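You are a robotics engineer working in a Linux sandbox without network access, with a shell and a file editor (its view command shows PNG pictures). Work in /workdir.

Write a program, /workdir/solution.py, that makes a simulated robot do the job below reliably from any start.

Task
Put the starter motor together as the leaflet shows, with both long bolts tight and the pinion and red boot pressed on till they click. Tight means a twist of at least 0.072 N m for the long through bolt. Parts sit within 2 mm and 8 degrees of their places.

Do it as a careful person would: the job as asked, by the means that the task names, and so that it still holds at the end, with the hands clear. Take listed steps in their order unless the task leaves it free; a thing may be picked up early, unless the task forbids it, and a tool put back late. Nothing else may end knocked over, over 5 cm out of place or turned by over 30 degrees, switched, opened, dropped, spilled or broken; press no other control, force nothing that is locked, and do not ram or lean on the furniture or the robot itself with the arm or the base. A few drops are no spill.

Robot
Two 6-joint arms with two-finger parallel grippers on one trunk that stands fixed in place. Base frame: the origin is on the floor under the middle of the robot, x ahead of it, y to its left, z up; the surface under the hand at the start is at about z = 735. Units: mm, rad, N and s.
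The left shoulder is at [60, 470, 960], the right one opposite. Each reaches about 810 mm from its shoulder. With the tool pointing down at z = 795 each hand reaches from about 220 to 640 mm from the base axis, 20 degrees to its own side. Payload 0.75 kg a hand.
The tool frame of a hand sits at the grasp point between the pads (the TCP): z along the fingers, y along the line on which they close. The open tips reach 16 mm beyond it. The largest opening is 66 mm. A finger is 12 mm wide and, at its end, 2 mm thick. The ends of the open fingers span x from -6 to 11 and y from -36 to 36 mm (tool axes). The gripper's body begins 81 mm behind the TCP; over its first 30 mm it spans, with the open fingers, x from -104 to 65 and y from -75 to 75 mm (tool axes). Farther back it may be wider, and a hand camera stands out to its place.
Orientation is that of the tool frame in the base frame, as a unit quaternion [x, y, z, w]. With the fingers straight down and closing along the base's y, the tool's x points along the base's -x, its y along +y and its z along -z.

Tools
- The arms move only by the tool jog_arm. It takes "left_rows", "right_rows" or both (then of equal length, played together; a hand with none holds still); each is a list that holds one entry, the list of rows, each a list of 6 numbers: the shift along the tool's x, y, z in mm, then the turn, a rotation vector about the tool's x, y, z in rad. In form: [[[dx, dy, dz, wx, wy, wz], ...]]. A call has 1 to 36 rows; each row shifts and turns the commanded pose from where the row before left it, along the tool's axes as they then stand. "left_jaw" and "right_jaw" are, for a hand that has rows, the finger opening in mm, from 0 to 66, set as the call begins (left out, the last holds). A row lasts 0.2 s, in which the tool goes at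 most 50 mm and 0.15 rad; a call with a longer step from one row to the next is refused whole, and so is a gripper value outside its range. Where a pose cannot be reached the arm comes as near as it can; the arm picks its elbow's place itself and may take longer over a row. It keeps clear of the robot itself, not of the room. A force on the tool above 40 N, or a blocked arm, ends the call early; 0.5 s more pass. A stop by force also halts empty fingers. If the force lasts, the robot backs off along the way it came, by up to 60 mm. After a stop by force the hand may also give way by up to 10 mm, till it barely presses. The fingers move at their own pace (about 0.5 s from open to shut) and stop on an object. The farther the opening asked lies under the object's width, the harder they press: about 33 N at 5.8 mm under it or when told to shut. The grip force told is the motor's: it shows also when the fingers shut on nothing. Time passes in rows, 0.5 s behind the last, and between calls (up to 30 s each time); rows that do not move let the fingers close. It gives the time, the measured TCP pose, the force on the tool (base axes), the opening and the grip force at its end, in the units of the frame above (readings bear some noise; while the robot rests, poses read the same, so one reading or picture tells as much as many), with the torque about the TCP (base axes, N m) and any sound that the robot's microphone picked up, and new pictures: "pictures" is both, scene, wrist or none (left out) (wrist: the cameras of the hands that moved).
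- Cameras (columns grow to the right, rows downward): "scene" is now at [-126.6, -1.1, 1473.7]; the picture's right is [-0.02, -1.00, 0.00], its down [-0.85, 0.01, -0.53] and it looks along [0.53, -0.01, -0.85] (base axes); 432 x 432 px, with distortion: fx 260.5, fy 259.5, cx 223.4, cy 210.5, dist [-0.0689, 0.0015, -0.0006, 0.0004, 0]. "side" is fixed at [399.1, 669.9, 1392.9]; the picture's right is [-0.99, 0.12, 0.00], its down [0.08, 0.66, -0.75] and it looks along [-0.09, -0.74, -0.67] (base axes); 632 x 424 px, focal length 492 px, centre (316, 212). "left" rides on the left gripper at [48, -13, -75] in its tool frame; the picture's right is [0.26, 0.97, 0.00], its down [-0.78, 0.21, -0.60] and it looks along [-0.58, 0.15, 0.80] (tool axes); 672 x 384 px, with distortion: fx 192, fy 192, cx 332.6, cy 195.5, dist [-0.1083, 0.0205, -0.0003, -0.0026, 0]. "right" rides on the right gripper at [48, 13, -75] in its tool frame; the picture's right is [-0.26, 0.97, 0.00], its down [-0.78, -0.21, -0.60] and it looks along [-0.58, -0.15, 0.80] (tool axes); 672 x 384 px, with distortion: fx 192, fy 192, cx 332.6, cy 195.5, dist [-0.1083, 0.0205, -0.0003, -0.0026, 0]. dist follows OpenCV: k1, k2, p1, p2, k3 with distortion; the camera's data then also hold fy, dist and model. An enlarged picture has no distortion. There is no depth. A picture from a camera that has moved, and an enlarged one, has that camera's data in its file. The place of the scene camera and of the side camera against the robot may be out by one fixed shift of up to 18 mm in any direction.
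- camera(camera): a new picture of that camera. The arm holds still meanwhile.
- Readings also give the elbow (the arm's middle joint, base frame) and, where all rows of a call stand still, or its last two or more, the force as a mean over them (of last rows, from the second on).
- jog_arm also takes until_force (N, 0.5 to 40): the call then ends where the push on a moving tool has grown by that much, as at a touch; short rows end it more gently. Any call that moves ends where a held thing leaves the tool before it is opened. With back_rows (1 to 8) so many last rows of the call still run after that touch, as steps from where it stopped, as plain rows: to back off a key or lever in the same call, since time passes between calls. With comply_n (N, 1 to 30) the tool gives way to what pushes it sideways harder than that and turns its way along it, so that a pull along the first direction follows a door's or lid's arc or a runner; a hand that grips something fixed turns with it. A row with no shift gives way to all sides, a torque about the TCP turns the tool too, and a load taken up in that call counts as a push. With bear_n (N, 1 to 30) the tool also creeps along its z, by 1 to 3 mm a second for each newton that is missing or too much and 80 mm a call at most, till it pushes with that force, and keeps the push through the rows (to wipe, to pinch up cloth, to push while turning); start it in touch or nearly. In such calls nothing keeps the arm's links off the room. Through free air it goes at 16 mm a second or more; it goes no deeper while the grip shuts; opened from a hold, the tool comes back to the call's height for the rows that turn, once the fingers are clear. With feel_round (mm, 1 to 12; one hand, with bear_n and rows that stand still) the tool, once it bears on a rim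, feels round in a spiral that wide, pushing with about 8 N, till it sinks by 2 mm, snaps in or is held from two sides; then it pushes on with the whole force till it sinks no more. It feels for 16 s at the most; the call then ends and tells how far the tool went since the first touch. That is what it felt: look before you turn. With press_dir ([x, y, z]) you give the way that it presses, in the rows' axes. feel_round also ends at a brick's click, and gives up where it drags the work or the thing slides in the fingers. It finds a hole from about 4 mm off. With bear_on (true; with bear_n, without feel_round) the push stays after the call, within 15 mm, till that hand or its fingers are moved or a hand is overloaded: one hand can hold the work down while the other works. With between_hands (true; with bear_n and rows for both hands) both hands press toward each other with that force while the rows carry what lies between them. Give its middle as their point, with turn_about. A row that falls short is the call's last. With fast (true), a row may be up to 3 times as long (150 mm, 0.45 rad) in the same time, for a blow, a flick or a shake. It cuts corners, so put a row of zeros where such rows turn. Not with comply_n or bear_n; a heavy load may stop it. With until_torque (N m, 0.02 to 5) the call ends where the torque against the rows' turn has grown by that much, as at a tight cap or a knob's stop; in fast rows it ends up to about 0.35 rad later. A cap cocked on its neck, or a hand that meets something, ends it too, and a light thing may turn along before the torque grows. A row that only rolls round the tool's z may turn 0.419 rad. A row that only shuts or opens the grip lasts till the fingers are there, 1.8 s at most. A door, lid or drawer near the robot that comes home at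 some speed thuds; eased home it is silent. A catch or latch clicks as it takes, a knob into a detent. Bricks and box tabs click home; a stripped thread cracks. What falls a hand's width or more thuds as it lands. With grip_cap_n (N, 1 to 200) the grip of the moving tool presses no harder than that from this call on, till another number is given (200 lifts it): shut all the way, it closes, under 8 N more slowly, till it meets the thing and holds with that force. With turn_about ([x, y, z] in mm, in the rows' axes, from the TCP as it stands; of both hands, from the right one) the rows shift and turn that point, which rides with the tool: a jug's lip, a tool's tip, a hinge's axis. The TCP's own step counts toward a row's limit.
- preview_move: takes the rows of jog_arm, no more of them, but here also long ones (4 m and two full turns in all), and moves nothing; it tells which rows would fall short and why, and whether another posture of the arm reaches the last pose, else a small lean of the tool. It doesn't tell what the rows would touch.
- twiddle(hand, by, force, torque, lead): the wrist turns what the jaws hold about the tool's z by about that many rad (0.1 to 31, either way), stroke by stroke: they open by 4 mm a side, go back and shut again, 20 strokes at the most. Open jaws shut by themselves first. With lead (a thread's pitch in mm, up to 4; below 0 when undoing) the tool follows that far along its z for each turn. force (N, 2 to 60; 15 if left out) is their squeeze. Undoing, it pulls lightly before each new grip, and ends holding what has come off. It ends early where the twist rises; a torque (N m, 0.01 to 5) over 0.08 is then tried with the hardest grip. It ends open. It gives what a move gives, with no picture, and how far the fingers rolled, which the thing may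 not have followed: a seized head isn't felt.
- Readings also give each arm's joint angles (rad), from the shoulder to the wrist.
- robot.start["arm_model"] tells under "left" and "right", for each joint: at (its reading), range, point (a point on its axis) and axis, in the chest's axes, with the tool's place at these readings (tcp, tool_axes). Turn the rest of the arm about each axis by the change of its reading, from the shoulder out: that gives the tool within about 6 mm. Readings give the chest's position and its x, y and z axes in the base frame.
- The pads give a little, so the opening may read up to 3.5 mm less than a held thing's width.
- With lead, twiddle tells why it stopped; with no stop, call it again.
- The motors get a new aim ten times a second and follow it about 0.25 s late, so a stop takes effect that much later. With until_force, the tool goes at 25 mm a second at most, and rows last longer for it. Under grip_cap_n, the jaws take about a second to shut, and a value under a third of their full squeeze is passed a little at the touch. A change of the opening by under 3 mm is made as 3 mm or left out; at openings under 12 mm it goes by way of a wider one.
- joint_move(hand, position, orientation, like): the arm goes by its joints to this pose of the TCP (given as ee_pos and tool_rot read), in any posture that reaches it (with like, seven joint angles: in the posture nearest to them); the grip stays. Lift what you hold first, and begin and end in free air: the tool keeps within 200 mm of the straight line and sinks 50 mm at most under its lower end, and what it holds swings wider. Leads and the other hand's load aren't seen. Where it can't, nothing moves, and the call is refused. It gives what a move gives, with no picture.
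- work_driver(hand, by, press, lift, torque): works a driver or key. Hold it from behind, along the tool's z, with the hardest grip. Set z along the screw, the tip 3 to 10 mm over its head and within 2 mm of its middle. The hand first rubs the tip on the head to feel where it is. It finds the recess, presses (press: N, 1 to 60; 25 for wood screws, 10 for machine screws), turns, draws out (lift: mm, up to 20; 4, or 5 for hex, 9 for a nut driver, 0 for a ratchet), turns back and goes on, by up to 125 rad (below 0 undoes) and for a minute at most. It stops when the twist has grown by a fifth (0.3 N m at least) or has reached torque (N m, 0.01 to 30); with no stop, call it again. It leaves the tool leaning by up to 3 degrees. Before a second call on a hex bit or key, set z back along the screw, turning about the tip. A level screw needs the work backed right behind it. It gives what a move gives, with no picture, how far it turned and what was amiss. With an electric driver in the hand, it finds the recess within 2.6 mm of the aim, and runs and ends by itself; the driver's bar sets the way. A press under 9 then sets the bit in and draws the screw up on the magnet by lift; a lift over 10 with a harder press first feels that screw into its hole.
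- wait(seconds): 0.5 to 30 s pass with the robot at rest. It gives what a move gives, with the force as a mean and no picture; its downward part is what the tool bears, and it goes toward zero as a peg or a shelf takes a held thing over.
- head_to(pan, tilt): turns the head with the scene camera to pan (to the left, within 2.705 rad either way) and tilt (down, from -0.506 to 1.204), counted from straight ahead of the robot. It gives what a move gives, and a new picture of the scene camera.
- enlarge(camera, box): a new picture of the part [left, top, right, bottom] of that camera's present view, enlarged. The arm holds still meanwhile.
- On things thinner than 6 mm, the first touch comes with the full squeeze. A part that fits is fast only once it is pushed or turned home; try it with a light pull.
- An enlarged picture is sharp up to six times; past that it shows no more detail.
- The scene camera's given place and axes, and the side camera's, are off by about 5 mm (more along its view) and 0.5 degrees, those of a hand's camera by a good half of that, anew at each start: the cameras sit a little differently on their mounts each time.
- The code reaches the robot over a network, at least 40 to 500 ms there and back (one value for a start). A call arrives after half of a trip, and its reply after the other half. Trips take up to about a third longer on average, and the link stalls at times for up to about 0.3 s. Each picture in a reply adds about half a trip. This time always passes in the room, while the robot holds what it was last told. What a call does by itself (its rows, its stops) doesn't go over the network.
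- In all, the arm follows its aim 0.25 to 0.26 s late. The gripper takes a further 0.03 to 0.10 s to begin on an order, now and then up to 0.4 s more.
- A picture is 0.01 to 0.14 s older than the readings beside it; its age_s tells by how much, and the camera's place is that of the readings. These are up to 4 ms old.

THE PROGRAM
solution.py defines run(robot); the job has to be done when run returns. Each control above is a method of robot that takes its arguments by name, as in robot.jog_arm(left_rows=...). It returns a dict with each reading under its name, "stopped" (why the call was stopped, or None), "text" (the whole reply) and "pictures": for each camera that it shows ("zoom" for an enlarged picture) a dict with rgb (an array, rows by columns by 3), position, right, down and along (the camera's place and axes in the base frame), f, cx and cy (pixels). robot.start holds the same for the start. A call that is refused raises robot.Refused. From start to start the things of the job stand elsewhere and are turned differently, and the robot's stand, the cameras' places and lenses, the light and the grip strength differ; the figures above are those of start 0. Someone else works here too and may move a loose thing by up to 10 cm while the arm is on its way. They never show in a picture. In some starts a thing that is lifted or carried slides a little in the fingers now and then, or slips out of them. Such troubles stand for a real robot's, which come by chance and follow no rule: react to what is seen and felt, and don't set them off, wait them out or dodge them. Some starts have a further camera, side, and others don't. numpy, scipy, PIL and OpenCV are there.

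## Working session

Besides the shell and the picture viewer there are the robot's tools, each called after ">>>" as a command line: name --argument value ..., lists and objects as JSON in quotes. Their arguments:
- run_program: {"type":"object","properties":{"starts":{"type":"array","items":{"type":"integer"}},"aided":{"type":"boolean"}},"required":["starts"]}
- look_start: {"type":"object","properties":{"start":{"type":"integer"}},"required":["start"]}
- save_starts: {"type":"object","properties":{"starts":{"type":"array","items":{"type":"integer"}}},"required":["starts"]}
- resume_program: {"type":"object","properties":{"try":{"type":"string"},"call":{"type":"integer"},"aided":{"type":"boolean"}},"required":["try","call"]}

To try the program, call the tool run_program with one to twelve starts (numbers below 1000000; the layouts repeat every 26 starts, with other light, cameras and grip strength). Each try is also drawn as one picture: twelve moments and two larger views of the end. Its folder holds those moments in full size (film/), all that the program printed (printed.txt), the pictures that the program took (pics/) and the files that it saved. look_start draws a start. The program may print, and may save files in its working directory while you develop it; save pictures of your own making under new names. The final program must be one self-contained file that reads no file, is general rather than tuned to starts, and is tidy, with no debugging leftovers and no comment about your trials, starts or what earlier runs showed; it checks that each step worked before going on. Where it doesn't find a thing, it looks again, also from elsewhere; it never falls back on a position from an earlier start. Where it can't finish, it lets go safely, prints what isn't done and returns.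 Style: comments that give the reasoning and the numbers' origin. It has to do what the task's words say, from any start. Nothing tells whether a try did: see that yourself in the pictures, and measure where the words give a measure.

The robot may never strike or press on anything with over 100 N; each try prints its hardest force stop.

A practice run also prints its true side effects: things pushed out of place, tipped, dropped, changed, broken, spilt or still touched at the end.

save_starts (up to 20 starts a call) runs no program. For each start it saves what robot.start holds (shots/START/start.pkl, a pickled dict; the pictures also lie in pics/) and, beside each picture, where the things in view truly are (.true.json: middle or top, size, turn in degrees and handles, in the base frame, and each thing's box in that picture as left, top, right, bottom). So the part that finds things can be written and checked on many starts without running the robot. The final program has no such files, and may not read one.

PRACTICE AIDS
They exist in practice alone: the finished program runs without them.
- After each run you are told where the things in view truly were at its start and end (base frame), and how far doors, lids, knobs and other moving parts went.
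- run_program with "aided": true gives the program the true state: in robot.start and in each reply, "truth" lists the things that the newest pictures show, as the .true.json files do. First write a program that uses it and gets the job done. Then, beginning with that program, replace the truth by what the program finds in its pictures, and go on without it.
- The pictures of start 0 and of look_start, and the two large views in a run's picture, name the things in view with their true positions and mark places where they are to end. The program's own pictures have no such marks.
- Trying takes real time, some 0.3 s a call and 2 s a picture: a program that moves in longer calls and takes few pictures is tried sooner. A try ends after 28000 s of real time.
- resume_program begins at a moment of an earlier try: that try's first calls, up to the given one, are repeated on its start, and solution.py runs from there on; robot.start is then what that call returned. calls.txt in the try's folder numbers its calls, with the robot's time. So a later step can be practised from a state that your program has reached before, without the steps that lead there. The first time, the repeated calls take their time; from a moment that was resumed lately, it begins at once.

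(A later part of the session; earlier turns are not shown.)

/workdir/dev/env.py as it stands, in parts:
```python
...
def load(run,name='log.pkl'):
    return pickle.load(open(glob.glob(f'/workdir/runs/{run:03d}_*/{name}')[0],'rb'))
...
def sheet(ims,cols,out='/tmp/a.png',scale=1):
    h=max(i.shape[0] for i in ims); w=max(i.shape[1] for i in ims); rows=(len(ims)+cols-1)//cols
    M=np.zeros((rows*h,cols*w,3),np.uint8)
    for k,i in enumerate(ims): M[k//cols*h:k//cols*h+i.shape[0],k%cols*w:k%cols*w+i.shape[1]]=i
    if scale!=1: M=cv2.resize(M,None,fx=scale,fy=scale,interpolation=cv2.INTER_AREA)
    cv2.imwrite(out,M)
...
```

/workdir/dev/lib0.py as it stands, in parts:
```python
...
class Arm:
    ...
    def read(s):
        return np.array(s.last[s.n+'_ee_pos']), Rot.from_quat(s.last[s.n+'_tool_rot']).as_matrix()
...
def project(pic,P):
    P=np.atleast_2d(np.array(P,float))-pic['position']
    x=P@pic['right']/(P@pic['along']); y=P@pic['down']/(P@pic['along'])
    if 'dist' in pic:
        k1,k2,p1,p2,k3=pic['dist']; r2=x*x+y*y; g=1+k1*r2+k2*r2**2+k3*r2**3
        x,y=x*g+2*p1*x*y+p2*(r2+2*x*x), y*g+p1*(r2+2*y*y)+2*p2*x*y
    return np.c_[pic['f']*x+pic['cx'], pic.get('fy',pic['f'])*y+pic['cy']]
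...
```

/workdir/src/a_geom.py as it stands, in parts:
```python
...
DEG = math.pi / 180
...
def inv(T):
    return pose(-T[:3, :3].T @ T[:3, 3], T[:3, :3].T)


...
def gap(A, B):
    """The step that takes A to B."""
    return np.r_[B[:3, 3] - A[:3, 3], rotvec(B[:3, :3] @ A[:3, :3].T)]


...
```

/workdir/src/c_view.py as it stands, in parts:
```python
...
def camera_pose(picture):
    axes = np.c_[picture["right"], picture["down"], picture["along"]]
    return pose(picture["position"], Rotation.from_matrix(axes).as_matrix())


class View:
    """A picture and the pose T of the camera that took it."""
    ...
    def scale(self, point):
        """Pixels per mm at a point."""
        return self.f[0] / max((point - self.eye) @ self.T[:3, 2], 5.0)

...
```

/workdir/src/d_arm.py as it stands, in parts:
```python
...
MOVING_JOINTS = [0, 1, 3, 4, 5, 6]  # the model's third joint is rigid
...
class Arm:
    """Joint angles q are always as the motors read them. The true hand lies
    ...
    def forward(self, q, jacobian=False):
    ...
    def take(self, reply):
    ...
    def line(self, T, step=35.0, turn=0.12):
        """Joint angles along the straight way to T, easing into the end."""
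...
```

>>> run_program --starts '[0,1,2,3]'

```text
start 0: the program ran to its end; ended at 198 s after 110 calls; force stops 0; side effects: none; picture: runs/011_start0/film.png
truly, at the start (base frame, mm): starter end bracket middle [412.0, -30.0, 756.0], turned -90.0 degrees; ball bearing middle [355.0, 70.0, 756.0], turned -90.0 degrees; brown brush holder middle [355.0, 145.0, 758.0], turned -90.0 degrees; carbon brush middle [484.0, -100.0, 751.0], turned 160.0 degrees; carbon brush middle [507.0, 285.0, 741.0], turned 46.0 degrees; starter armature middle [515.0, 226.0, 795.0], turned 148.0 degrees; red seal ring middle [355.0, 225.0, 754.0], turned -90.0 degrees; black magnet housing middle [356.0, 310.0, 763.0], turned -54.0 degrees; brass shim middle [355.0, -125.0, 754.0], turned -90.0 degrees; starter nose cover middle [393.0, -205.0, 756.0], turned 12.0 degrees; long through bolt middle [485.0, -235.0, 782.0], turned -90.0 degrees; long through bolt middle [485.0, -285.0, 782.0], turned -90.0 degrees; steel pinion middle [557.0, 29.0, 741.0], turned 46.0 degrees; red terminal boot middle [323.0, 73.0, 752.0], turned -171.0 degrees; starter parts board middle [385.0, -30.0, 765.0], turned -90.0 degrees; green cross screwdriver middle [280.0, -180.0, 760.0], turned -90.0 degrees
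truly, at the end (base frame, mm): starter end bracket middle [412.0, -30.0, 756.0], turned -90.0 degrees; ball bearing middle [355.0, 70.0, 756.0], turned -90.0 degrees; brown brush holder middle [355.0, 145.0, 758.0], turned -90.0 degrees; carbon brush middle [484.0, -100.0, 751.0], turned 160.0 degrees; carbon brush middle [507.0, 285.0, 741.0], turned 46.0 degrees; starter armature middle [515.0, 226.0, 795.0], turned 148.0 degrees; red seal ring middle [355.0, 225.0, 754.0], turned -90.0 degrees; black magnet housing middle [356.0, 310.0, 763.0], turned -54.0 degrees; brass shim middle [355.0, -125.0, 754.0], turned -90.0 degrees; starter nose cover middle [393.0, -205.0, 756.0], turned 12.0 degrees; long through bolt middle [485.0, -235.0, 782.0], turned -90.0 degrees; long through bolt middle [485.0, -285.0, 782.0], turned -90.0 degrees; steel pinion middle [557.0, 29.0, 741.0], turned 46.0 degrees; red terminal boot middle [323.0, 73.0, 752.0], turned -171.0 degrees; green cross screwdriver middle [280.0, -180.0, 760.0], turned -90.0 degrees; orange work shirt middle [589.0, 495.0, 781.0], its own corners (two of the hem, then the upper outer ends) [[549.0, 535.0, 737.0], [483.0, 460.0, 737.0], [605.0, 435.0, 736.0], [513.0, 601.0, 736.0]], the middle of its top edge [590.0, 497.0, 737.0], 12% lying open
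clock: 197.6
left_ee_pos: [394.7, 291.4, 895.5]
left_tool_rot: [0.498, 0.848, 0.046, -0.177]
left_contact_force: [4.4, -1.9, -0.9]
left_mean force: [4.3, -2.04, -0.77]
left_wrist_torque: [-0.01, 0.02, 0.02]
left_grip_width: 65.9
left_grip_force: 0.0
left_joint angles: [0.536, 0.421, 0.0, 1.588, -0.0
['stopped', 'text', 'clock', 'left_ee_pos', 'left_tool_rot', 'left_contact_force', 'left_mean force', 'left_wrist_torque', 'left_grip_width', 'left_grip_force', 'left_joint angles', 'left_elbow', 'right_ee_pos', 'right_tool_rot', 'right_contact_force', 'right_mean force', 'right_wrist_torque', 'right_grip_width', 'right_grip_force', 'right_joint angles', 'right_elbow', 'chest position', 'chest axes', 'head pan, tilt', 'pictures']

start 1: the program ran to its end; ended at 222 s after 110 calls; force stops 0; side effects: none; picture: runs/011_start1/film.png
truly, at the start (base frame, mm): starter end bracket middle [362.0, -130.0, 756.0], turned -90.0 degrees; ball bearing middle [305.0, -30.0, 756.0], turned -90.0 degrees; brown brush holder middle [305.0, 45.0, 758.0], turned -90.0 degrees; carbon brush middle [440.0, -104.0, 751.0], turned 103.0 degrees; carbon brush middle [348.0, 59.0, 751.0], turned -168.0 degrees; starter armature middle [453.0, 163.0, 795.0], turned 9.0 degrees; red seal ring middle [305.0, 125.0, 754.0], turned -90.0 degrees; black magnet housing middle [434.0, 62.0, 773.0], turned 50.0 degrees; brass shim middle [305.0, -225.0, 754.0], turned -90.0 degrees; starter nose cover middle [334.0, -319.0, 756.0], turned 142.0 degrees; long through bolt middle [435.0, -335.0, 782.0], turned -90.0 degrees; long through bolt middle [435.0, -385.0, 782.0], turned -90.0 degrees; steel pinion middle [414.0, -205.0, 751.0], turned -99.0 degrees; red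 terminal boot middle [454.0, -285.0, 752.0], turned 146.0 degrees; starter parts board middle [335.0, -130.0, 765.0], turned -90.0 degrees; starter leaflet middle [643.0, -96.0, 868.0], turned -97.0 degrees
truly, at the end (base frame, mm): starter end bracket middle [362.0, -130.0, 756.0], turned -90.0 degrees; ball bearing middle [305.0, -30.0, 756.0], turned -90.0 degrees; brown brush holder middle [305.0, 45.0, 758.0], turned -90.0 degrees; carbon brush middle [440.0, -104.0, 751.0], turned 103.0 degrees; carbon brush middle [348.0, 59.0, 751.0], turned -168.0 degrees; starter armature middle [453.0, 163.0, 795.0], turned 9.0 degrees; red seal ring middle [305.0, 125.0, 754.0], turned -90.0 degrees; black magnet housing middle [434.0, 62.0, 773.0], turned 50.0 degrees; brass shim middle [305.0, -225.0, 754.0], turned -90.0 degrees; starter nose cover middle [334.0, -319.0, 756.0], turned 142.0 degrees; long through bolt middle [435.0, -335.0, 782.0], turned -90.0 degrees; long through bolt middle [435.0, -385.0, 782.0], turned -90.0 degrees; steel pinion middle [414.0, -205.0, 751.0], turned -99.0 degrees; red terminal boot middle [454.0, -285.0, 752.0], turned 146.0 degrees; orange work shirt middle [539.0, 395.0, 781.0], its own corners (two of the hem, then the upper outer ends) [[499.0, 435.0, 737.0], [433.0, 360.0, 737.0], [555.0, 335.0, 736.0], [463.0, 501.0, 736.0]], the middle of its top edge [540.0, 397.0, 737.0], 12% lying open; green cross screwdriver middle [230.0, -280.0, 760.0], turned -90.0 degrees
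clock: 222.2
left_ee_pos: [394.5, 287.6, 902.6]
left_tool_rot: [0.495, 0.851, 0.021, -0.174]
left_contact_force: [3.9, -2.0, -1.4]
left_mean force: [4.33, -2.22, -0.41]
left_wrist_torque: [0.08, 0.09, 0.0]
left_grip_width: 65.9
left_grip_force: 0.1
left_joint angles: [0.522, 0.412, 0.0, 1.574, -0.04
['stopped', 'text', 'clock', 'left_ee_pos', 'left_tool_rot', 'left_contact_force', 'left_mean force', 'left_wrist_torque', 'left_grip_width', 'left_grip_force', 'left_joint angles', 'left_elbow', 'right_ee_pos', 'right_tool_rot', 'right_contact_force', 'right_mean force', 'right_wrist_torque', 'right_grip_width', 'right_grip_force', 'right_joint angles', 'right_elbow', 'chest position', 'chest axes', 'head pan, tilt', 'pictures']

start 2: the program ran to its end; ended at 181 s after 110 calls; force stops 0; side effects: none; picture: runs/011_start2/film.png
truly, at the start (base frame, mm): starter end bracket middle [412.0, 20.0, 756.0], turned -90.0 degrees; ball bearing middle [355.0, 120.0, 756.0], turned -90.0 degrees; brown brush holder middle [355.0, 195.0, 758.0], turned -90.0 degrees; carbon brush middle [554.0, -65.0, 741.0], turned 45.0 degrees; carbon brush middle [314.0, 347.0, 741.0], turned -153.0 degrees; starter armature middle [477.0, 304.0, 795.0], turned 65.0 degrees; red seal ring middle [355.0, 275.0, 754.0], turned -90.0 degrees; black magnet housing middle [437.0, 206.0, 773.0], turned 78.0 degrees; brass shim middle [355.0, -75.0, 754.0], turned -90.0 degrees; starter nose cover middle [365.0, -150.0, 756.0], turned -90.0 degrees; long through bolt middle [485.0, -185.0, 782.0], turned -90.0 degrees; long through bolt middle [485.0, -235.0, 782.0], turned -90.0 degrees; steel pinion middle [458.0, -67.0, 751.0], turned -17.0 degrees; red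 terminal boot middle [442.0, -120.0, 752.0], turned -167.0 degrees; green cross screwdriver middle [280.0, -130.0, 760.0], turned -90.0 degrees; starter parts board middle [385.0, 20.0, 765.0], turned -90.0 degrees
truly, at the end (base frame, mm): starter end bracket middle [412.0, 20.0, 756.0], turned -90.0 degrees; ball bearing middle [355.0, 120.0, 756.0], turned -90.0 degrees; brown brush holder middle [355.0, 195.0, 758.0], turned -90.0 degrees; carbon brush middle [554.0, -65.0, 741.0], turned 45.0 degrees; carbon brush middle [314.0, 347.0, 741.0], turned -153.0 degrees; starter armature middle [477.0, 304.0, 795.0], turned 65.0 degrees; red seal ring middle [355.0, 275.0, 754.0], turned -90.0 degrees; black magnet housing middle [437.0, 206.0, 773.0], turned 78.0 degrees; brass shim middle [355.0, -75.0, 754.0], turned -90.0 degrees; starter nose cover middle [365.0, -150.0, 756.0], turned -90.0 degrees; long through bolt middle [485.0, -185.0, 782.0], turned -90.0 degrees; long through bolt middle [485.0, -235.0, 782.0], turned -90.0 degrees; steel pinion middle [458.0, -67.0, 751.0], turned -17.0 degrees; red terminal boot middle [442.0, -120.0, 752.0], turned -167.0 degrees; green cross screwdriver middle [280.0, -130.0, 760.0], turned -90.0 degrees; yellow patch lead middle [514.0, -465.0, 737.0]
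clock: 180.7
left_ee_pos: [399.9, 296.5, 899.3]
left_tool_rot: [0.495, 0.847, 0.055, -0.187]
left_contact_force: [3.4, -2.6, -0.2]
left_mean force: [4.34, -2.3, -0.68]
left_wrist_torque: [0.03, -0.01, -0.04]
left_grip_width: 66.1
left_grip_force: 0.0
left_joint angles: [0.529, 0.436, 0.0, 1.555, -0.
['stopped', 'text', 'clock', 'left_ee_pos', 'left_tool_rot', 'left_contact_force', 'left_mean force', 'left_wrist_torque', 'left_grip_width', 'left_grip_force', 'left_joint angles', 'left_elbow', 'right_ee_pos', 'right_tool_rot', 'right_contact_force', 'right_mean force', 'right_wrist_torque', 'right_grip_width', 'right_grip_force', 'right_joint angles', 'right_elbow', 'chest position', 'chest axes', 'head pan, tilt', 'pictures']

start 3: the program ran to its end; ended at 188 s after 110 calls; force stops 0; side effects: none; picture: runs/011_start3/film.png
truly, at the start (base frame, mm): starter end bracket middle [363.0, -87.0, 756.0], turned -87.0 degrees; ball bearing middle [300.0, 10.0, 756.0], turned -87.0 degrees; brown brush holder middle [297.0, 85.0, 758.0], turned -87.0 degrees; carbon brush middle [423.0, -254.0, 751.0], turned -121.0 degrees; carbon brush middle [477.0, 228.0, 741.0], turned -155.0 degrees; starter armature middle [298.0, 248.0, 785.0], turned -62.0 degrees; red seal ring middle [292.0, 164.0, 754.0], turned -87.0 degrees; black magnet housing middle [367.0, 166.0, 773.0], turned -179.0 degrees; brass shim middle [311.0, -185.0, 754.0], turned -87.0 degrees; starter nose cover middle [324.0, -259.0, 756.0], turned -87.0 degrees; long through bolt middle [446.0, -288.0, 782.0], turned -87.0 degrees; long through bolt middle [449.0, -338.0, 782.0], turned -87.0 degrees; steel pinion middle [454.0, -147.0, 751.0], turned -36.0 degrees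; red terminal boot middle [287.0, -121.0, 752.0], turned 0.0 degrees; starter parts board middle [336.0, -89.0, 765.0], turned -87.0 degrees; starter leaflet middle [643.0, -86.0, 868.0], turned -80.0 degrees
truly, at the end (base frame, mm): starter end bracket middle [363.0, -87.0, 756.0], turned -87.0 degrees; ball bearing middle [300.0, 10.0, 756.0], turned -87.0 degrees; brown brush holder middle [297.0, 85.0, 758.0], turned -87.0 degrees; carbon brush middle [423.0, -254.0, 751.0], turned -121.0 degrees; carbon brush middle [477.0, 228.0, 741.0], turned -155.0 degrees; starter armature middle [298.0, 248.0, 785.0], turned -62.0 degrees; red seal ring middle [292.0, 164.0, 754.0], turned -87.0 degrees; black magnet housing middle [367.0, 166.0, 773.0], turned -179.0 degrees; brass shim middle [311.0, -185.0, 754.0], turned -87.0 degrees; starter nose cover middle [324.0, -259.0, 756.0], turned -87.0 degrees; long through bolt middle [446.0, -288.0, 782.0], turned -87.0 degrees; long through bolt middle [449.0, -338.0, 782.0], turned -87.0 degrees; steel pinion middle [454.0, -147.0, 751.0], turned -36.0 degrees; red terminal boot middle [287.0, -121.0, 752.0], turned 0.0 degrees; orange work shirt middle [539.0, 445.0, 781.0], its own corners (two of the hem, then the upper outer ends) [[499.0, 485.0, 737.0], [433.0, 411.0, 737.0], [555.0, 385.0, 736.0], [463.0, 552.0, 736.0]], the middle of its top edge [540.0, 447.0, 737.0], 12% lying open; green cross screwdriver middle [238.0, -244.0, 760.0], turned -87.0 degrees
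clock: 187.5
left_ee_pos: [399.7, 281.4, 900.3]
left_tool_rot: [0.497, 0.852, 0.022, -0.166]
left_contact_force: [3.3, -1.1, -1.5]
left_mean force: [4.22, -2.28, -0.67]
left_wrist_torque: [0.04, 0.02, -0.03]
left_grip_width: 66.0
left_grip_force: 0.1
left_joint angles: [0.529, 0.428, 0.0, 1.552, -0.
['stopped', 'text', 'clock', 'left_ee_pos', 'left_tool_rot', 'left_contact_force', 'left_mean force', 'left_wrist_torque', 'left_grip_width', 'left_grip_force', 'left_joint angles', 'left_elbow', 'right_ee_pos', 'right_tool_rot', 'right_contact_force', 'right_mean force', 'right_wrist_torque', 'right_grip_width', 'right_grip_force', 'right_joint angles', 'right_elbow', 'chest position', 'chest axes', 'head pan, tilt', 'pictures']
```

```bash
ls /workdir/runs
```

```text
003_start0
004_start0
005_start0
006_start0
007_start0
008_start0
009_start0
010_start0
011_start0
011_start1
011_start2
011_start3
```

```bash
cd /workdir && rm -f /tmp/a.png && cat >> dev/env.py <<'E'
def loads(run,name='log.pkl'):
    return {int(f.split('start')[1].split('/')[0]):pickle.load(open(f,'rb')) for f in sorted(glob.glob(f'/workdir/runs/{run:03d}_*/{name}'))}
PAL=[(255,0,0),(0,160,0),(0,0,255),(200,0,200),(0,160,200),(90,90,90),(200,160,0),(0,0,0)]
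def plot(series,xr,yr,w=330,h=240,title=''):
    im=np.full((h,w,3),255,np.uint8); f=lambda x,y:(int((x-xr[0])/(xr[1]-xr[0])*w),int(h-(y-yr[0])/(yr[1]-yr[0])*h))
    def ticks(r):
        s=10**np.floor(np.log10((r[1]-r[0])/3)); s*=[1,2,5][int(np.searchsorted([2,5],(r[1]-r[0])/3/s,'right'))]; return np.arange(np.ceil(r[0]/s),r[1]/s)*s
    for x in ticks(xr): cv2.line(im,f(x,yr[0]),f(x,yr[1]),(215,)*3); cv2.putText(im,'%g'%x,(f(x,0)[0],h-3),0,.33,(0,0,0))
    for y in ticks(yr): cv2.line(im,f(xr[0],y),f(xr[1],y),(215,)*3); cv2.putText(im,'%g'%y,(1,f(0,y)[1]),0,.33,(0,0,0))
    for k,s in enumerate(series):
        for x,y in s: cv2.circle(im,f(x,y),2,PAL[k%8],-1)
    cv2.putText(im,title,(30,12),0,.4,(0,0,0)); cv2.rectangle(im,(0,0),(w-1,h-1),(0,0,0)); return im
E
cat > /tmp/s.py <<'E'
exec(open('/workdir/dev/env.py').read())
DD=loads(11); ims=[]
for j in range(6):
  for s,D in DD.items():
    ser=[[((e[a]['c1']-e[a]['q0'])[j]*1e3,(e[a]['q1']-e[a]['q0'])[j]*1e3) for e in D['log'] if e['k']==k for a in('left',)] for k in range(6)]
    ims.append(plot(ser,(-50,30) if j==1 else (-25,25),(-12,12),title=f'start {s} joint {j}',h=200))
sheet(ims,4)
E
python3 /tmp/s.py
```

```text
(no output)
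```

View /tmp/a.png

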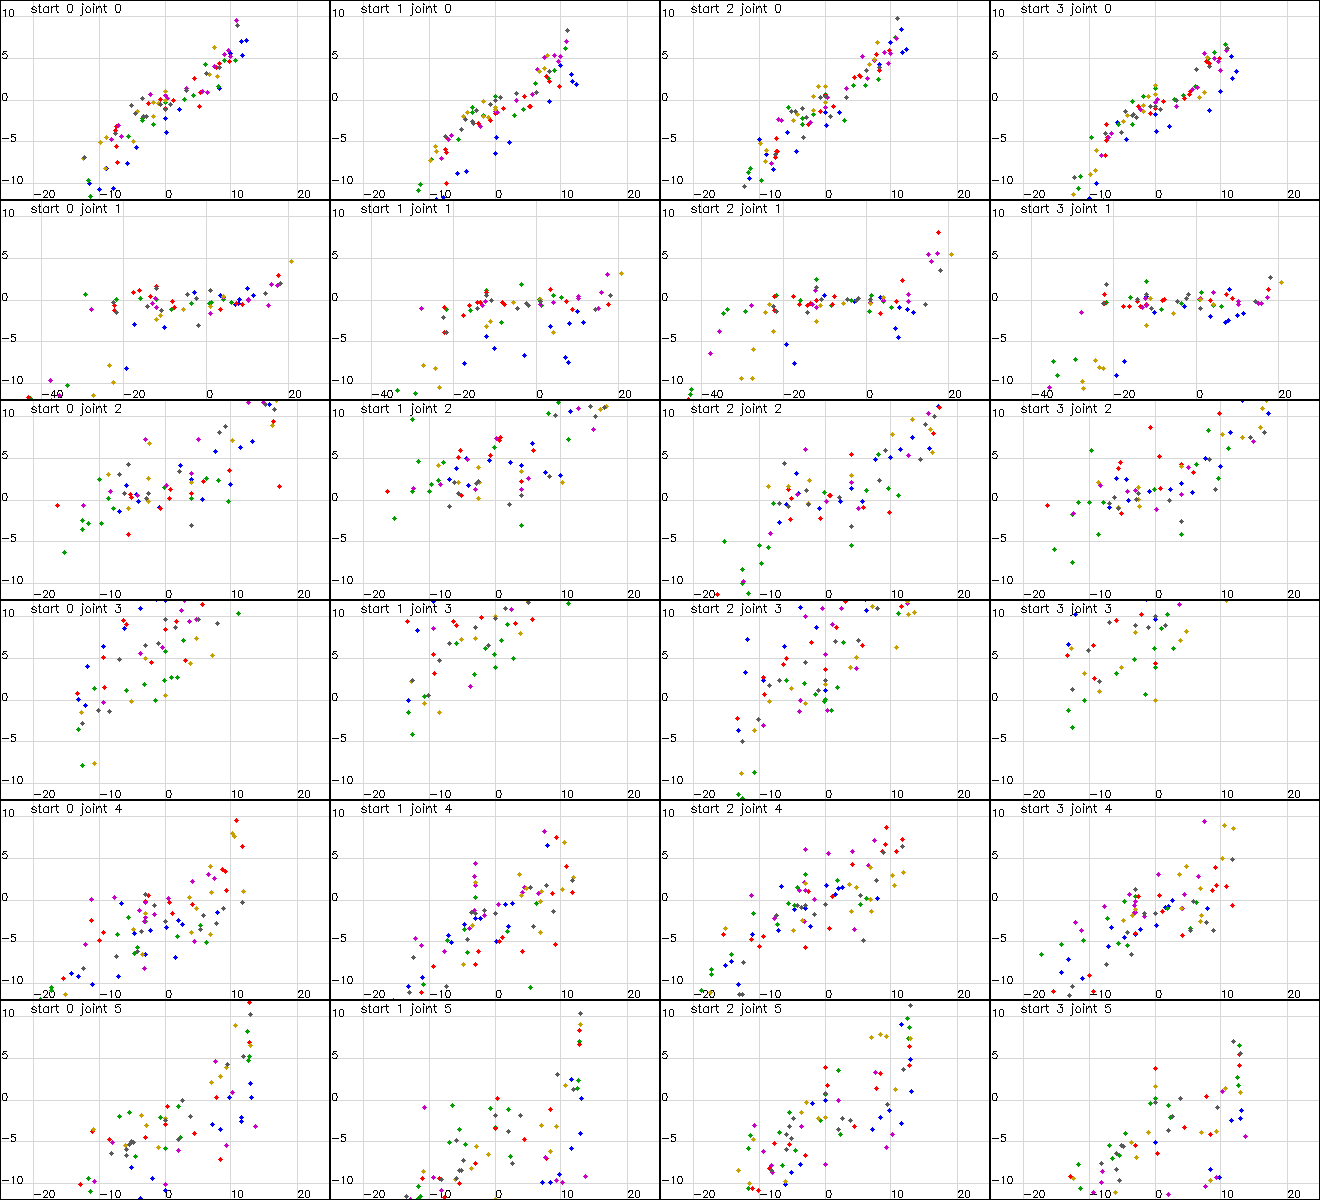

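```bash
cd /workdir && rm -f /tmp/a.png && cat > /tmp/s.py <<'E'
exec(open('/workdir/dev/env.py').read())
DD=loads(11); ims=[]
D=DD[2]
for e in D['log'][14:42]:
    d=e['left']; tau=d['J'].T@np.r_[d['F']/1000,d['M']]
    print(e['k'],'%.1f'%(e['t1']-e['t0']),'e1',((d['c1']-d['q0'])*1e3).round(0),'dq',((d['q1']-d['q0'])*1e3).round(1),'e2',((d['c2']-d['q1'])*1e3).round(1),'tau',tau.round(2))
E
python3 /tmp/s.py
```

```text
1 1.5 e1 [  0. -12.   4.   0.  -3.   0.] dq [ 0.7  2.4 -5.5  0.   3.1  0.7] e2 [ -0.7 -14.4   9.5  -0.   -6.1  -0.7] tau [ 0.05 -0.33 -1.19  0.03 -0.85 -0.  ]
1 1.4 e1 [  6. -16.  -8.  11. -19.  -5.] dq [  1.7  -0.1  -0.4  10.4 -12.2  -1.5] e2 [ -0.5 -11.9   3.6  -5.2   1.3   1.5] tau [-0.29 -0.08 -1.11 -0.08 -0.82 -0.01]
1 1.4 e1 [ -3.   6. -15.  -1.  -7.  -1.] dq [-2.2 -0.9 -5.   0.7 -3.  -2.4] e2 [  2.2 -11.1   0.8  -0.7  -0.    2.4] tau [ 0.01  0.54  0.11 -0.04 -0.24 -0.03]
1 1.4 e1 [ 9.  4.  8. -6.  6. -7.] dq [ 5.7 -0.1  5.4  2.4  0.2 -3.9] e2 [ -1.7 -11.9  -1.4  -2.4  -2.    3.1] tau [ 0.2  -0.1  -0.51  0.02 -0.27 -0.03]
1 1.4 e1 [-12. -34.  11.   2. -14.  12.] dq [-8.7 -1.1  0.6  1.5 -6.6  9.8] e2 [  2.  -10.9   3.4  -1.5   0.4  -3.3] tau [0.01 0.46 0.34 0.   0.02 0.02]
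1 1.5 e1 [-11. -35.  -9.   1.  -5.  13.] dq [-8.2 -1.7 -5.8 -1.3 -0.7  7.4] e2 [  1.9 -10.8   8.2   1.3  -2.3  -0.8] tau [ 0.04 -0.   -0.21 -0.03 -0.24  0.01]
1 1.4 e1 [-10. -22. -13.   3. -11.  -7.] dq [ -9.7   0.6 -10.    6.8  -1.6  -7.9] e2 [  0.1 -22.2  -2.5  -4.1  -9.3   1.4] tau [-0.01  0.77  0.71 -0.05  0.29  0.02]
1 1.4 e1 [ -2.   1. -10.  -3. -19. -12.] dq [ -1.7  -1.3  -5.4   1.9 -10.9 -10.6] e2 [  1.7 -10.7   6.5  -1.9   0.2   5.1] tau [ 0.35 -0.2  -0.63  0.12 -0.48  0.02]
1 1.4 e1 [  8. -42. -13.  13.   5.  -4.] dq [  2.4 -10.7  -8.4  12.3  -0.6  -6.1] e2 [ 0.7 -9.6  6.8 -5.5 -2.1  6.1] tau [-0.18 -0.48 -1.26 -0.07 -0.72  0.  ]
1 1.4 e1 [ 11.  -4. -12. -11.  -4. -11.] dq [  7.5  -0.1 -11.2  -8.7   1.6  -4.3] e2 [ -1.8 -11.9  10.6   4.   -4.6  -1. ] tau [-0.13 -0.08 -0.37 -0.08 -0.28 -0.02]
1 1.5 e1 [  4.   1. -10. -13. -17.  13.] dq [  1.7   0.5  -7.6 -11.3  -8.4   8.7] e2 [ -1.7 -12.5   8.9   4.2  -0.9  -1.9] tau [ 0.4  -0.34 -1.22  0.09 -0.88 -0.02]
1 1.8 e1 [-6. -9.  6. -0. -5.  2.] dq [-0.9 -0.7  1.1 -0.1 -0.4  3.5] e2 [  0.4 -11.3   2.9   0.1  -2.6  -3.5] tau [ 0.06  0.09 -0.3  -0.   -0.29 -0.02]
1 1.4 e1 [  3. -29.  -0.  12.   2.   2.] dq [-2.4 -1.3  0.9 12.4  2.3 -4.1] e2 [  2.4 -10.7   3.1  -6.   -5.3   4.1] tau [ 0.37 -0.18 -0.69  0.12 -0.39 -0.02]
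1 1.5 e1 [ -3. -43.  10. -13. -17. -12.] dq [ -2.9 -11.3   1.4 -11.8  -8.9  -5.8] e2 [ -0.5 -31.2   8.3  -0.7  -8.2  -5.8] tau [ 0.29  0.76 -0.59  0.19 -0.75  0.03]
2 1.4 e1 [  0. -12.   4.   0.  -3.   0.] dq [ 0.5 -0.1  5.4  3.6 -5.7  3.9] e2 [ -0.5 -11.9  -1.4  -3.6   2.7  -3.9] tau [ 0.3  -0.31 -1.38 -0.06 -0.78 -0.03]
2 1.5 e1 [-7.  7. -5. 11. -3. -5.] dq [-6.2 -0.2  0.2 18.2  1.  -5.3] e2 [  4.  -11.8   3.8 -12.8  -4.    5.3] tau [-0.03  0.42  0.4   0.13  0.08  0.08]
2 1.4 e1 [  8. -43.  17.   9.  11.   5.] dq [  3.6 -11.9  11.1  16.1   5.8  -3.1] e2 [ -0.2  -9.1  -4.8 -13.5  -2.9   3.1] tau [-0.04  0.44  0.24  0.06  0.12  0.03]
2 1.4 e1 [ -7. -22.   6.  -2. -15.  13.] dq [-4.7  0.4 -0.9  6.9 -4.2  6.4] e2 [  2.3 -12.4   4.9  -6.9  -3.2   0.4] tau [ 0.54  0.38 -0.04  0.18 -0.2   0.02]
2 1.4 e1 [ -8. -14.  -1.   3. -11. -11.] dq [ -6.9  -0.4  -2.2  11.9  -4.8 -10.6] e2 [  4.4 -11.6   6.2 -11.9   1.6   5.6] tau [ 0.05 -0.26 -1.16 -0.1  -0.71 -0.03]
2 1.5 e1 [  8. -14.  -5.  -6.  12.  13.] dq [ 5.5 -0.6 -2.3  4.9  7.3  4.2] e2 [ -2.6 -11.4   6.3  -4.9  -3.6   2.5] tau [ 0.07 -0.39 -1.31 -0.1  -0.71 -0.03]
2 1.4 e1 [ -2. -22.  23.  -9.   1. -13.] dq [ -3.   -1.2  14.4   0.7  -3.4 -18.3] e2 [  0.5 -21.1   8.9  -9.8   4.1   5.6] tau [ 0.23  0.07 -1.11 -0.02 -0.89  0.  ]
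2 1.4 e1 [  5. -16.   1.   6.  -9.   0.] dq [ 2.7 -0.6  0.5  6.5 -4.3  1.8] e2 [ -2.7 -11.4   3.5  -6.5   1.3  -1.8] tau [0.07 0.04 0.33 0.06 0.15 0.  ]
2 1.5 e1 [-1.  9. 10.  2.  9. -8.] dq [-1.4  2.4 -1.5  8.7  6.7 -8.3] e2 [  1.4 -14.4   5.5  -8.7  -5.5   5.9] tau [ 0.51 -0.42 -0.72  0.13 -0.3  -0.01]
2 1.4 e1 [ 5. -8.  1. 12.  9. -8.] dq [ 2.8 -0.6  0.5 11.2  5.8 -5.3] e2 [ -2.4 -11.4   3.5  -5.7  -5.2   3.6] tau [ 0.11  0.13 -0.27  0.01 -0.2  -0.02]
2 1.5 e1 [  1.  17. -16.  -9.   4.  -3.] dq [ -0.8   8.1 -11.3   2.7   4.3  -6.6] e2 [  0.8 -12.7   6.1  -6.1  -7.3   6.6] tau [-0.07 -0.1  -0.14 -0.06 -0.08 -0.01]
2 1.4 e1 [ 5.  3. 16. -6.  1.  8.] dq [ 2.9 -1.6  8.   4.3  0.4  3.2] e2 [ -2.7 -10.4  -2.6  -4.6  -3.4  -0.8] tau [ 0.25  0.19 -0.1   0.05 -0.23 -0.01]
2 1.4 e1 [ 10. -18.  -6. -13. -10.   8.] dq [ 5.9  0.4  1.2 -2.2 -5.6  1.4] e2 [ -1.1 -12.4   2.8  -5.1   2.6   0.3] tau [-0.02 -0.18 -1.19 -0.07 -0.74 -0.01]
2 1.4 e1 [ -7.  -8.  15.  12.   9. -10.] dq [ -6.2   0.5  19.4  18.3   8.7 -10.8] e2 [-1.1 -8.2 -4.2 -6.4  0.5  0.8] tau [ 0.3  -0.14 -0.32  0.09 -0.16  0.03]
```

```bash
cd /workdir && cat > /tmp/s.py <<'E'
exec(open('/workdir/dev/env.py').read())
class Rb: pass
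for run in (7,9,10):
  D=load(run); rb=Rb(); rb.start=D['start']
  for side in('right',):
    A=Arm(rb,side); out=[]; out2=[]; seen=set()
    for e in D['log']:
        if e['arm']!=side or e['r']['clock'] in seen: continue
        seen.add(e['r']['clock']); A.take(e['r']); qa=np.array(e['r'][side+'_joint angles'])[MOVING_JOINTS]
        out.append(gap(A.forward(qa),A.read)*[1,1,1,1e3,1e3,1e3])
        m=inv(A.forward(qa))@camera_pose(e['pic']); m2=inv(A.read)@camera_pose(e['pic'])
        out2.append(np.r_[gap(A.told_mount,m)*[1,1,1,1e3,1e3,1e3],gap(A.told_mount,m2)*[1,1,1,1e3,1e3,1e3]])
    print(run,len(out),'FK vs read',np.mean(out,0),np.std(out,0)); print('  cam vs FK',np.std(out2,0)[:6],'cam vs read',np.std(out2,0)[6:])
e=D['log'][0]; print({k:v for k,v in e['pic'].items() if k!='rgb'}); print(e['r'])
print(np.array([e['r']['right_joint angles'] for e in D['log'][:50:6]])/DEG)
E
python3 /tmp/s.py
```

```text
7 18 FK vs read [ 0.01 -0.17 -0.4  -0.62  0.2  -0.01] [0.36 0.31 0.34 1.18 1.25 0.99]
  cam vs FK [0.95 0.93 0.34 1.07 0.91 0.86] cam vs read [0.98 0.96 0.3  1.   0.94 0.98]
9 24 FK vs read [ 0.01 -0.17 -0.06 -0.16  0.44 -0.19] [0.32 0.33 0.4  1.15 0.98 1.1 ]
  cam vs FK [0.27 0.31 0.33 0.53 1.18 1.06] cam vs read [0.17 0.14 0.18 0.82 1.2  0.6 ]
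10 27 FK vs read [ 0.06 -0.12 -0.17 -0.45 -0.23 -0.41] [0.31 0.33 0.36 0.9  1.08 1.14]
  cam vs FK [0.75 0.83 0.58 1.46 0.97 1.09] cam vs read [0.66 0.74 0.49 1.44 0.78 0.85]
{'position': array([306.9, -59.6, 859.7]), 'right': array([-0.11,  0.98,  0.18]), 'down': array([ 0.33, -0.13,  0.94]), 'along': array([ 0.94,  0.16, -0.31]), 'f': 381.2, 'cx': 313.7, 'cy': 418.7, 'age_s': 0.036}
{'stopped': None, 'clock': 9.0, 'left_ee_pos': [328.0, 386.3, 1003.2], 'left_tool_rot': [0.039, 0.999, 0.015, 0.007], 'left_contact_force': [2.9, -1.6, 0.7], 'left_wrist_torque': [0.03, 0.05, 0.0], 'left_grip_width': 65.9, 'left_grip_force': 0.0, 'left_joint angles': [0.325, -0.241, 0.0, 2.021, -0.031, 1.356, 0.253], 'left_elbow': [46.8, 474.1, 1265.9], 'right_ee_pos': [387.9, -44.6, 827.8], 'right_tool_rot': [-0.15, 0.938, 0.062, 0.306], 'right_contact_force': [2.0, 3.1, 0.6], 'right_wrist_torque': [-0.05, 0.0, -0.07], 'right_grip_width': 65.9, 'right_grip_force': 0.0, 'right_joint angles': [1.056, 0.565, 0.0, 1.702, -0.86, 0.524, 1.422], 'right_elbow': [164.0, -286.1, 1180.9], "right joints allow a turn about the tool's z of": [1.571, -4.363], 'chest position': [0.0, 0.1, 960.1], 'chest axes': [[1.0, 0.0, 0.0], [0.0, 1.0, 0.0], [0.0, 0.0, 1.0]], 'head pan, tilt': [-0.016, 1.012]}
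[[  60.5    32.37    0.     97.52  -49.27   30.02   81.47]
 [  47.73   30.31    0.    101.7    28.3    15.53  -35.58]
 [  40.91   41.31    0.     78.21   32.03   50.88  -75.11]
 [  60.28   38.39    0.     84.11  -21.31   43.37 -123.47]
 [  64.29   30.42    0.    116.83 -119.52   23.32  -35.81]
 [  42.97   40.68    0.     80.67    6.42   68.12   43.49]
 [  22.92   24.98    0.    108.8    38.79   47.9  -101.59]
 [  27.27   46.01    0.     58.21   -0.69   85.77   10.77]
 [  48.87   28.42    0.     96.09    7.39   63.48   47.78]]
```

```bash
cd /workdir && cat > /tmp/s.py <<'E'
exec(open('/workdir/dev/env.py').read())
from scipy.optimize import least_squares
DD=loads(11)
for s in (0,2):
 D=DD[s]
 for a in('left','right'):
  R=[];
  for j in range(6):
    L=[e for e in D['log']][1:]
    q0,c1,c2,q1=[np.array([e[a][k][j] for e in L])*1e3 for k in('q0','c1','c2','q1')]; K=np.array([e['k'] for e in L])
    def f(x):
        o=x[2:][K]; q=q0+x[1]*np.clip(c1+o-q0,-x[0],x[0]); q=np.clip(q,c1+o-x[0],c1+o+x[0]); q=np.clip(q,c2+o-x[0],c2+o+x[0]); return q1-q
    o=least_squares(f,np.r_[[4,20,6,3,5,4][j],.1,np.zeros(6)+[0,10,-3,0,0,0][j]],loss='soft_l1'); R.append(o.fun)
    print(s,a,j,'b %.1f a %.2f'%tuple(o.x[:2]),'off',o.x[2:].round(1),'rms %.1f'%np.sqrt((o.fun**2).mean()))
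  print(np.corrcoef(R).round(1)[3:])
E
python3 /tmp/s.py
```

```text
0 left 0 b 3.3 a 0.48 off [-3.3 -2.5 -0.9 -0.3  0.5  0.1] rms 1.4
0 left 1 b 23.0 a 0.04 off [-8.6  5.5  8.3  4.9 -7.5  0.5] rms 1.8
0 left 2 b 5.0 a 0.32 off [ 1.   2.4 -0.2  4.3  3.2  3.4] rms 3.0
0 left 3 b 2.2 a 3.98 off [13.   3.1 11.  10.9  5.2  6.5] rms 2.9
0 left 4 b 5.6 a 0.00 off [-4.8 -6.1  0.3  1.9 -3.8 -5.7] rms 2.9
0 left 5 b 2.3 a 0.97 off [-9.7 -3.5 -3.8 -8.  -2.3 -2.9] rms 3.4
[[-0.4  0.1 -0.   1.  -0.  -0.7]
 [ 0.   0.2 -0.5 -0.   1.   0.2]
 [ 0.5 -0.  -0.1 -0.7  0.2  1. ]]
0 right 0 b 2.7 a 0.33 off [-3.1 -1.1 -1.5 -2.  -3.8 -3.2] rms 1.5
0 right 1 b 21.6 a 0.04 off [-0.7 12.  13.7 13.4  8.6 13.9] rms 1.9
0 right 2 b 7.0 a 0.21 off [-0.2 -2.9 -4.6 -4.5 -2.6 -8.9] rms 2.5
0 right 3 b 1.7 a 0.90 off [10.3  1.7  8.7  4.5  2.7  4.4] rms 2.2
0 right 4 b 5.2 a 0.44 off [ 0.3  3.   6.7 10.5  6.5  5. ] rms 3.5
0 right 5 b 4.3 a 0.59 off [-10.7  -2.   -7.4  -2.1  -6.7  -8. ] rms 2.9
[[-0.4 -0.   0.1  1.   0.  -0.5]
 [-0.   0.2 -0.6  0.   1.   0. ]
 [ 0.5  0.2 -0.1 -0.5  0.   1. ]]
2 left 0 b 1.6 a 0.78 off [-1.7 -0.6 -0.6 -0.2  0.5 -0.5] rms 1.3
2 left 1 b 20.2 a 0.01 off [-6.3 11.8 10.9  9.8  1.9  6. ] rms 1.4
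2 left 2 b 5.8 a -0.22 off [-0.1 -2.3 -1.4 -1.1  2.5  0.3] rms 3.0
2 left 3 b 2.1 a -2.94 off [10.1  2.3  7.9  9.9  2.8  5.8] rms 2.8
2 left 4 b 6.6 a 0.35 off [ 0.3  1.8  3.3  5.5 -1.1 -1.8] rms 2.7
2 left 5 b 2.3 a 0.50 off [-7.1 -0.6 -3.4 -4.6 -0.7 -3.6] rms 3.4
[[-0.5 -0.   0.1  1.  -0.  -0.6]
 [ 0.   0.2 -0.5 -0.   1.   0. ]
 [ 0.6  0.1 -0.1 -0.6  0.   1. ]]
2 right 0 b 2.1 a -0.03 off [-2.  -1.5 -1.9 -1.3 -2.  -2.3] rms 1.3
2 right 1 b 20.1 a 0.05 off [-9.2  7.6  6.5  7.9 -1.4  5.4] rms 1.4
2 right 2 b 8.8 a 0.18 off [ 2.7 -2.6  1.1  2.9  1.5  0.4] rms 2.0
2 right 3 b 1.9 a -0.43 off [9.7 2.2 7.5 8.2 5.  6.1] rms 2.9
2 right 4 b 8.0 a 0.41 off [-5.1  4.6  2.4  2.5 -3.  -4.4] rms 2.8
2 right 5 b 2.3 a -2.11 off [-5.5 -2.3 -3.4 -6.9 -5.5 -2.6] rms 3.5
[[-0.3 -0.1  0.1  1.   0.1 -0.7]
 [-0.   0.2 -0.3  0.1  1.  -0.2]
 [ 0.4 -0.1  0.1 -0.7 -0.2  1. ]]
```

```bash
cd /workdir && cat > /tmp/s.py <<'E'
exec(open('/workdir/dev/env.py').read())
from scipy.optimize import least_squares
DD=loads(11); RR={}
for s in DD:
 D=DD[s]
 for a in('left','right'):
  R=[];
  for j in range(6):
    L=[e for e in D['log']][1:]
    q0,c1,c2,q1=[np.array([e[a][k][j] for e in L])*1e3 for k in('q0','c1','c2','q1')]; K=np.array([e['k'] for e in L])
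    def f(x):
        o=x[1:][K]; q=q0; q=np.clip(q,c1+o-x[0],c1+o+x[0]); q=np.clip(q,c2+o-x[0],c2+o+x[0]); return q1-q
    o=least_squares(f,np.r_[[3,20,6,2,5,3][j],np.zeros(6)+[0,10,-3,0,0,0][j]],loss='soft_l1'); R.append(o.fun)
  R=np.array(R).T; RR[s,a]=np.array([e[a]['J']@r*[1e-3,1e-3,1e-3,1,1,1] for e,r in zip(L,R)])
  print(s,a,'cart rms',RR[s,a].std(0),'lag1',[round(np.corrcoef(RR[s,a][1:,i],RR[s,a][:-1,i])[0,1],1) for i in range(6)])
for i in range(6): print(i,np.corrcoef([RR[s,'left'][:,i] for s in DD])[0].round(2))
L=DD[0]['log'][1:]
Xs=np.array([np.r_[e['left']['c1']-e['left']['c0'],e['left']['c2']-e['left']['c1']]*1e3 for e in L]); Yv=np.mean([RR[s,'left'] for s in DD],0)
w=np.linalg.lstsq(np.c_[Xs,np.ones(len(Xs))],Yv,rcond=None)[0]; print(w.T.round(2)); print(Yv.std(0),(Yv-np.c_[Xs,np.ones(len(Xs))]@w).std(0))
E
python3 /tmp/s.py
```

```text
0 left cart rms [0.8  0.54 0.97 2.35 2.94 2.32] lag1 [np.float64(-0.1), np.float64(-0.0), np.float64(-0.2), np.float64(-0.0), np.float64(-0.1), np.float64(-0.2)]
0 right cart rms [0.69 0.6  0.86 2.24 3.32 2.5 ] lag1 [np.float64(0.1), np.float64(0.1), np.float64(-0.1), np.float64(-0.2), np.float64(0.0), np.float64(-0.1)]
1 left cart rms [0.65 0.65 0.78 2.44 2.61 2.39] lag1 [np.float64(-0.0), np.float64(0.2), np.float64(0.1), np.float64(-0.1), np.float64(0.2), np.float64(0.1)]
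1 right cart rms [0.68 0.54 0.9  2.45 2.94 2.34] lag1 [np.float64(0.3), np.float64(-0.1), np.float64(0.1), np.float64(0.0), np.float64(-0.0), np.float64(-0.1)]
2 left cart rms [0.74 0.65 0.89 2.43 2.86 2.38] lag1 [np.float64(0.0), np.float64(0.1), np.float64(0.2), np.float64(0.1), np.float64(-0.0), np.float64(0.1)]
2 right cart rms [0.68 0.65 0.59 2.6  3.02 2.44] lag1 [np.float64(0.0), np.float64(0.1), np.float64(0.1), np.float64(0.1), np.float64(0.1), np.float64(0.1)]
3 left cart rms [0.58 0.56 0.73 2.38 2.21 2.64] lag1 [np.float64(0.1), np.float64(-0.0), np.float64(-0.0), np.float64(0.1), np.float64(-0.1), np.float64(-0.2)]
3 right cart rms [0.58 0.51 0.68 2.47 2.57 2.15] lag1 [np.float64(0.1), np.float64(0.1), np.float64(0.0), np.float64(0.3), np.float64(0.0), np.float64(0.1)]
0 [1.   0.12 0.16 0.18]
1 [ 1.   -0.05  0.12  0.23]
2 [1.   0.16 0.04 0.14]
3 [1.   0.16 0.03 0.33]
4 [1.   0.09 0.16 0.13]
5 [1.   0.33 0.11 0.36]
[[ 0.01 -0.01  0.   -0.01  0.   -0.    0.   -0.   -0.   -0.02  0.01  0.02 -0.03]
 [-0.    0.01 -0.    0.01 -0.01 -0.01  0.    0.01  0.01  0.01 -0.02 -0.01 -0.  ]
 [-0.01 -0.01  0.01 -0.01  0.01  0.01 -0.03  0.    0.01 -0.02  0.02  0.    0.13]
 [ 0.    0.02 -0.03  0.03 -0.01 -0.01  0.01 -0.   -0.05  0.06  0.    0.    0.04]
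 [-0.1   0.03  0.01  0.03  0.01 -0.   -0.08 -0.01 -0.    0.06 -0.01 -0.04 -0.18]
 [ 0.05 -0.02  0.02 -0.01 -0.03 -0.02  0.08 -0.02  0.01  0.04  0.01  0.03 -0.3 ]]
[0.43 0.34 0.46 1.43 1.6  1.5 ] [0.36 0.3  0.38 1.32 1.43 1.37]
```

```bash
cd /workdir && cat > /tmp/s.py <<'E'
exec(open('/workdir/dev/env.py').read())
DD=loads(11)
d=[e[a]['J']@(e[a]['q2']-e[a]['q1'])*[1,1,1,1e3,1e3,1e3] for s in DD for e in DD[s]['log'] if 't2' in e for a in('left','right')]
print(np.std(d,0)); print(np.array(d)[:14])
E
python3 /tmp/s.py; cat runs/011_start2/calls.txt | sed -n 20,24p | cut -c1-600
```

```text
[0.35 0.3  0.45 1.22 1.46 1.19]
[[-0.4   0.2  -0.1  -0.    2.   -0.08]
 [-0.4  -0.1  -0.4   0.    0.    0.  ]
 [ 0.4  -0.1   0.5  -2.2  -1.9   2.14]
 [-0.2   0.   -0.1  -0.   -0.   -0.  ]
 [ 0.4  -0.1   1.   -1.32 -3.77  0.1 ]
 [-0.2  -0.4   0.3  -0.   -0.    0.  ]
 [ 0.1   0.2   0.5  -0.69 -1.87  0.1 ]
 [ 0.1  -0.3  -0.1  -0.    0.   -0.  ]
 [-0.4   0.9   0.   -0.    0.    0.  ]
 [-0.3  -0.4   0.2  -1.69  2.04 -2.21]
 [-0.3   0.5  -0.3   1.98  0.02  0.24]
 [ 0.3   0.4   0.2   1.95 -2.02  0.19]
 [-0.4   0.1  -0.1   0.    0.    0.  ]
 [-0.3  -0.3  -0.6  -0.79  1.75  0.28]]
20 31.8 s wait
21 34.4 s jog_arm
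22 37.2 s jog_arm
23 38.7 s jog_arm
24 40.1 s jog_arm
```

```bash
cd /workdir && cat > /tmp/s.py <<'E'
exec(open('/workdir/dev/env.py').read())
D=load(9)
class Rb: pass
rb=Rb(); rb.start=D['start']; A=Arm(rb,'right')
P=np.array([412,-30,760.]); ref=None
for e in D['log']:
    v=View(e['pic']); g=cv2.cvtColor(v.rgb,cv2.COLOR_RGB2GRAY).astype(np.float32)
    qa=np.array(e['r']['right_joint angles'])[MOVING_JOINTS]; A.take(e['r'])
    if ref is None or np.abs(qa-ref[3]).max()>0.03: ref=(v,g,v.project(P),qa,A.read,camera_pose(e['pic'])); print('ref',e['tag'],v.f,v.centre)
    c=ref[2].round().astype(int); tp=ref[1][c[1]-50:c[1]+50,c[0]-50:c[0]+50]
    m=cv2.matchTemplate(g,tp,cv2.TM_CCOEFF_NORMED); _,mx,_,(u,w)=cv2.minMaxLoc(m)
    du=0.5*(m[w,u-1]-m[w,u+1])/(m[w,u-1]-2*m[w,u]+m[w,u+1]); dw=0.5*(m[w-1,u]-m[w+1,u])/(m[w-1,u]-2*m[w,u]+m[w+1,u])
    true=np.array([u+du+50,w+dw+50])-c; s=v.scale(P)
    pc=v.project(P)-ref[2]
    mnt=inv(A.forward(ref[3]))@ref[5]; pj=View(e['pic'],A.forward(qa)@mnt).project(P)-ref[2]
    pr=View(e['pic'],A.read@inv(ref[4])@ref[5]).project(P)-ref[2]
    print(e['tag'],'%.2f'%mx,'true',true/s,'cam',(pc-true)/s,'joints',(pj-true)/s,'read',(pr-true)/s,'dq',((qa-ref[3])*1e3).round(0),'rot',gap(ref[5],v.T)[3:]*1e3)
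E
python3 /tmp/s.py
```

```text
ref A [414.4 414.4] [325.6 408.8]
A 1.00 true [-0.  0.] cam [ 0. -0.] joints [ 0. -0.] read [ 0. -0.] dq [0. 0. 0. 0. 0. 0.] rot [0. 0. 0.]
A 0.94 true [-4.59  1.01] cam [0.22 0.41] joints [ 0.24 -0.16] read [-0.1   0.68] dq [10. -4.  0. -5.  7. 15.] rot [-3.2   0.83 -3.26]
A 0.96 true [-3.91 -3.43] cam [-0.03  0.27] joints [ 0.13 -0.43] read [-0.2   0.44] dq [  5.  -2. -12.   0.   9.   1.] rot [ 3.79 -3.33  4.12]
A 0.92 true [-1.68 -4.63] cam [0.37 0.05] joints [ 0.6  -0.59] read [0.  0.1] dq [  0.   3. -19.  -2.  11.   0.] rot [ 3.88 -4.29  0.28]
A 0.96 true [ 2.16 -0.1 ] cam [-0.1   0.08] joints [ 0.32 -0.18] read [-0.03 -0.01] dq [-4. -2.  0.  0.  7. -6.] rot [-4.27  2.03  0.64]
A 0.94 true [-6.33 -2.23] cam [0.16 0.4 ] joints [0.52 0.48] read [0.05 0.22] dq [ 10.   0. -12.  -2.  11.  12.] rot [ 1.95 -1.08 -1.89]Traceback (most recent call last):
  File "/tmp/s.py", line 12, in <module>
    du=0.5*(m[w,u-1]-m[w,u+1])/(m[w,u-1]-2*m[w,u]+m[w,u+1]); dw=0.5*(m[w-1,u]-m[w+1,u])/(m[w-1,u]-2*m[w,u]+m[w+1,u])
                                                                              ~^^^^^^^
IndexError: index 285 is out of bounds for axis 0 with size 285
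```

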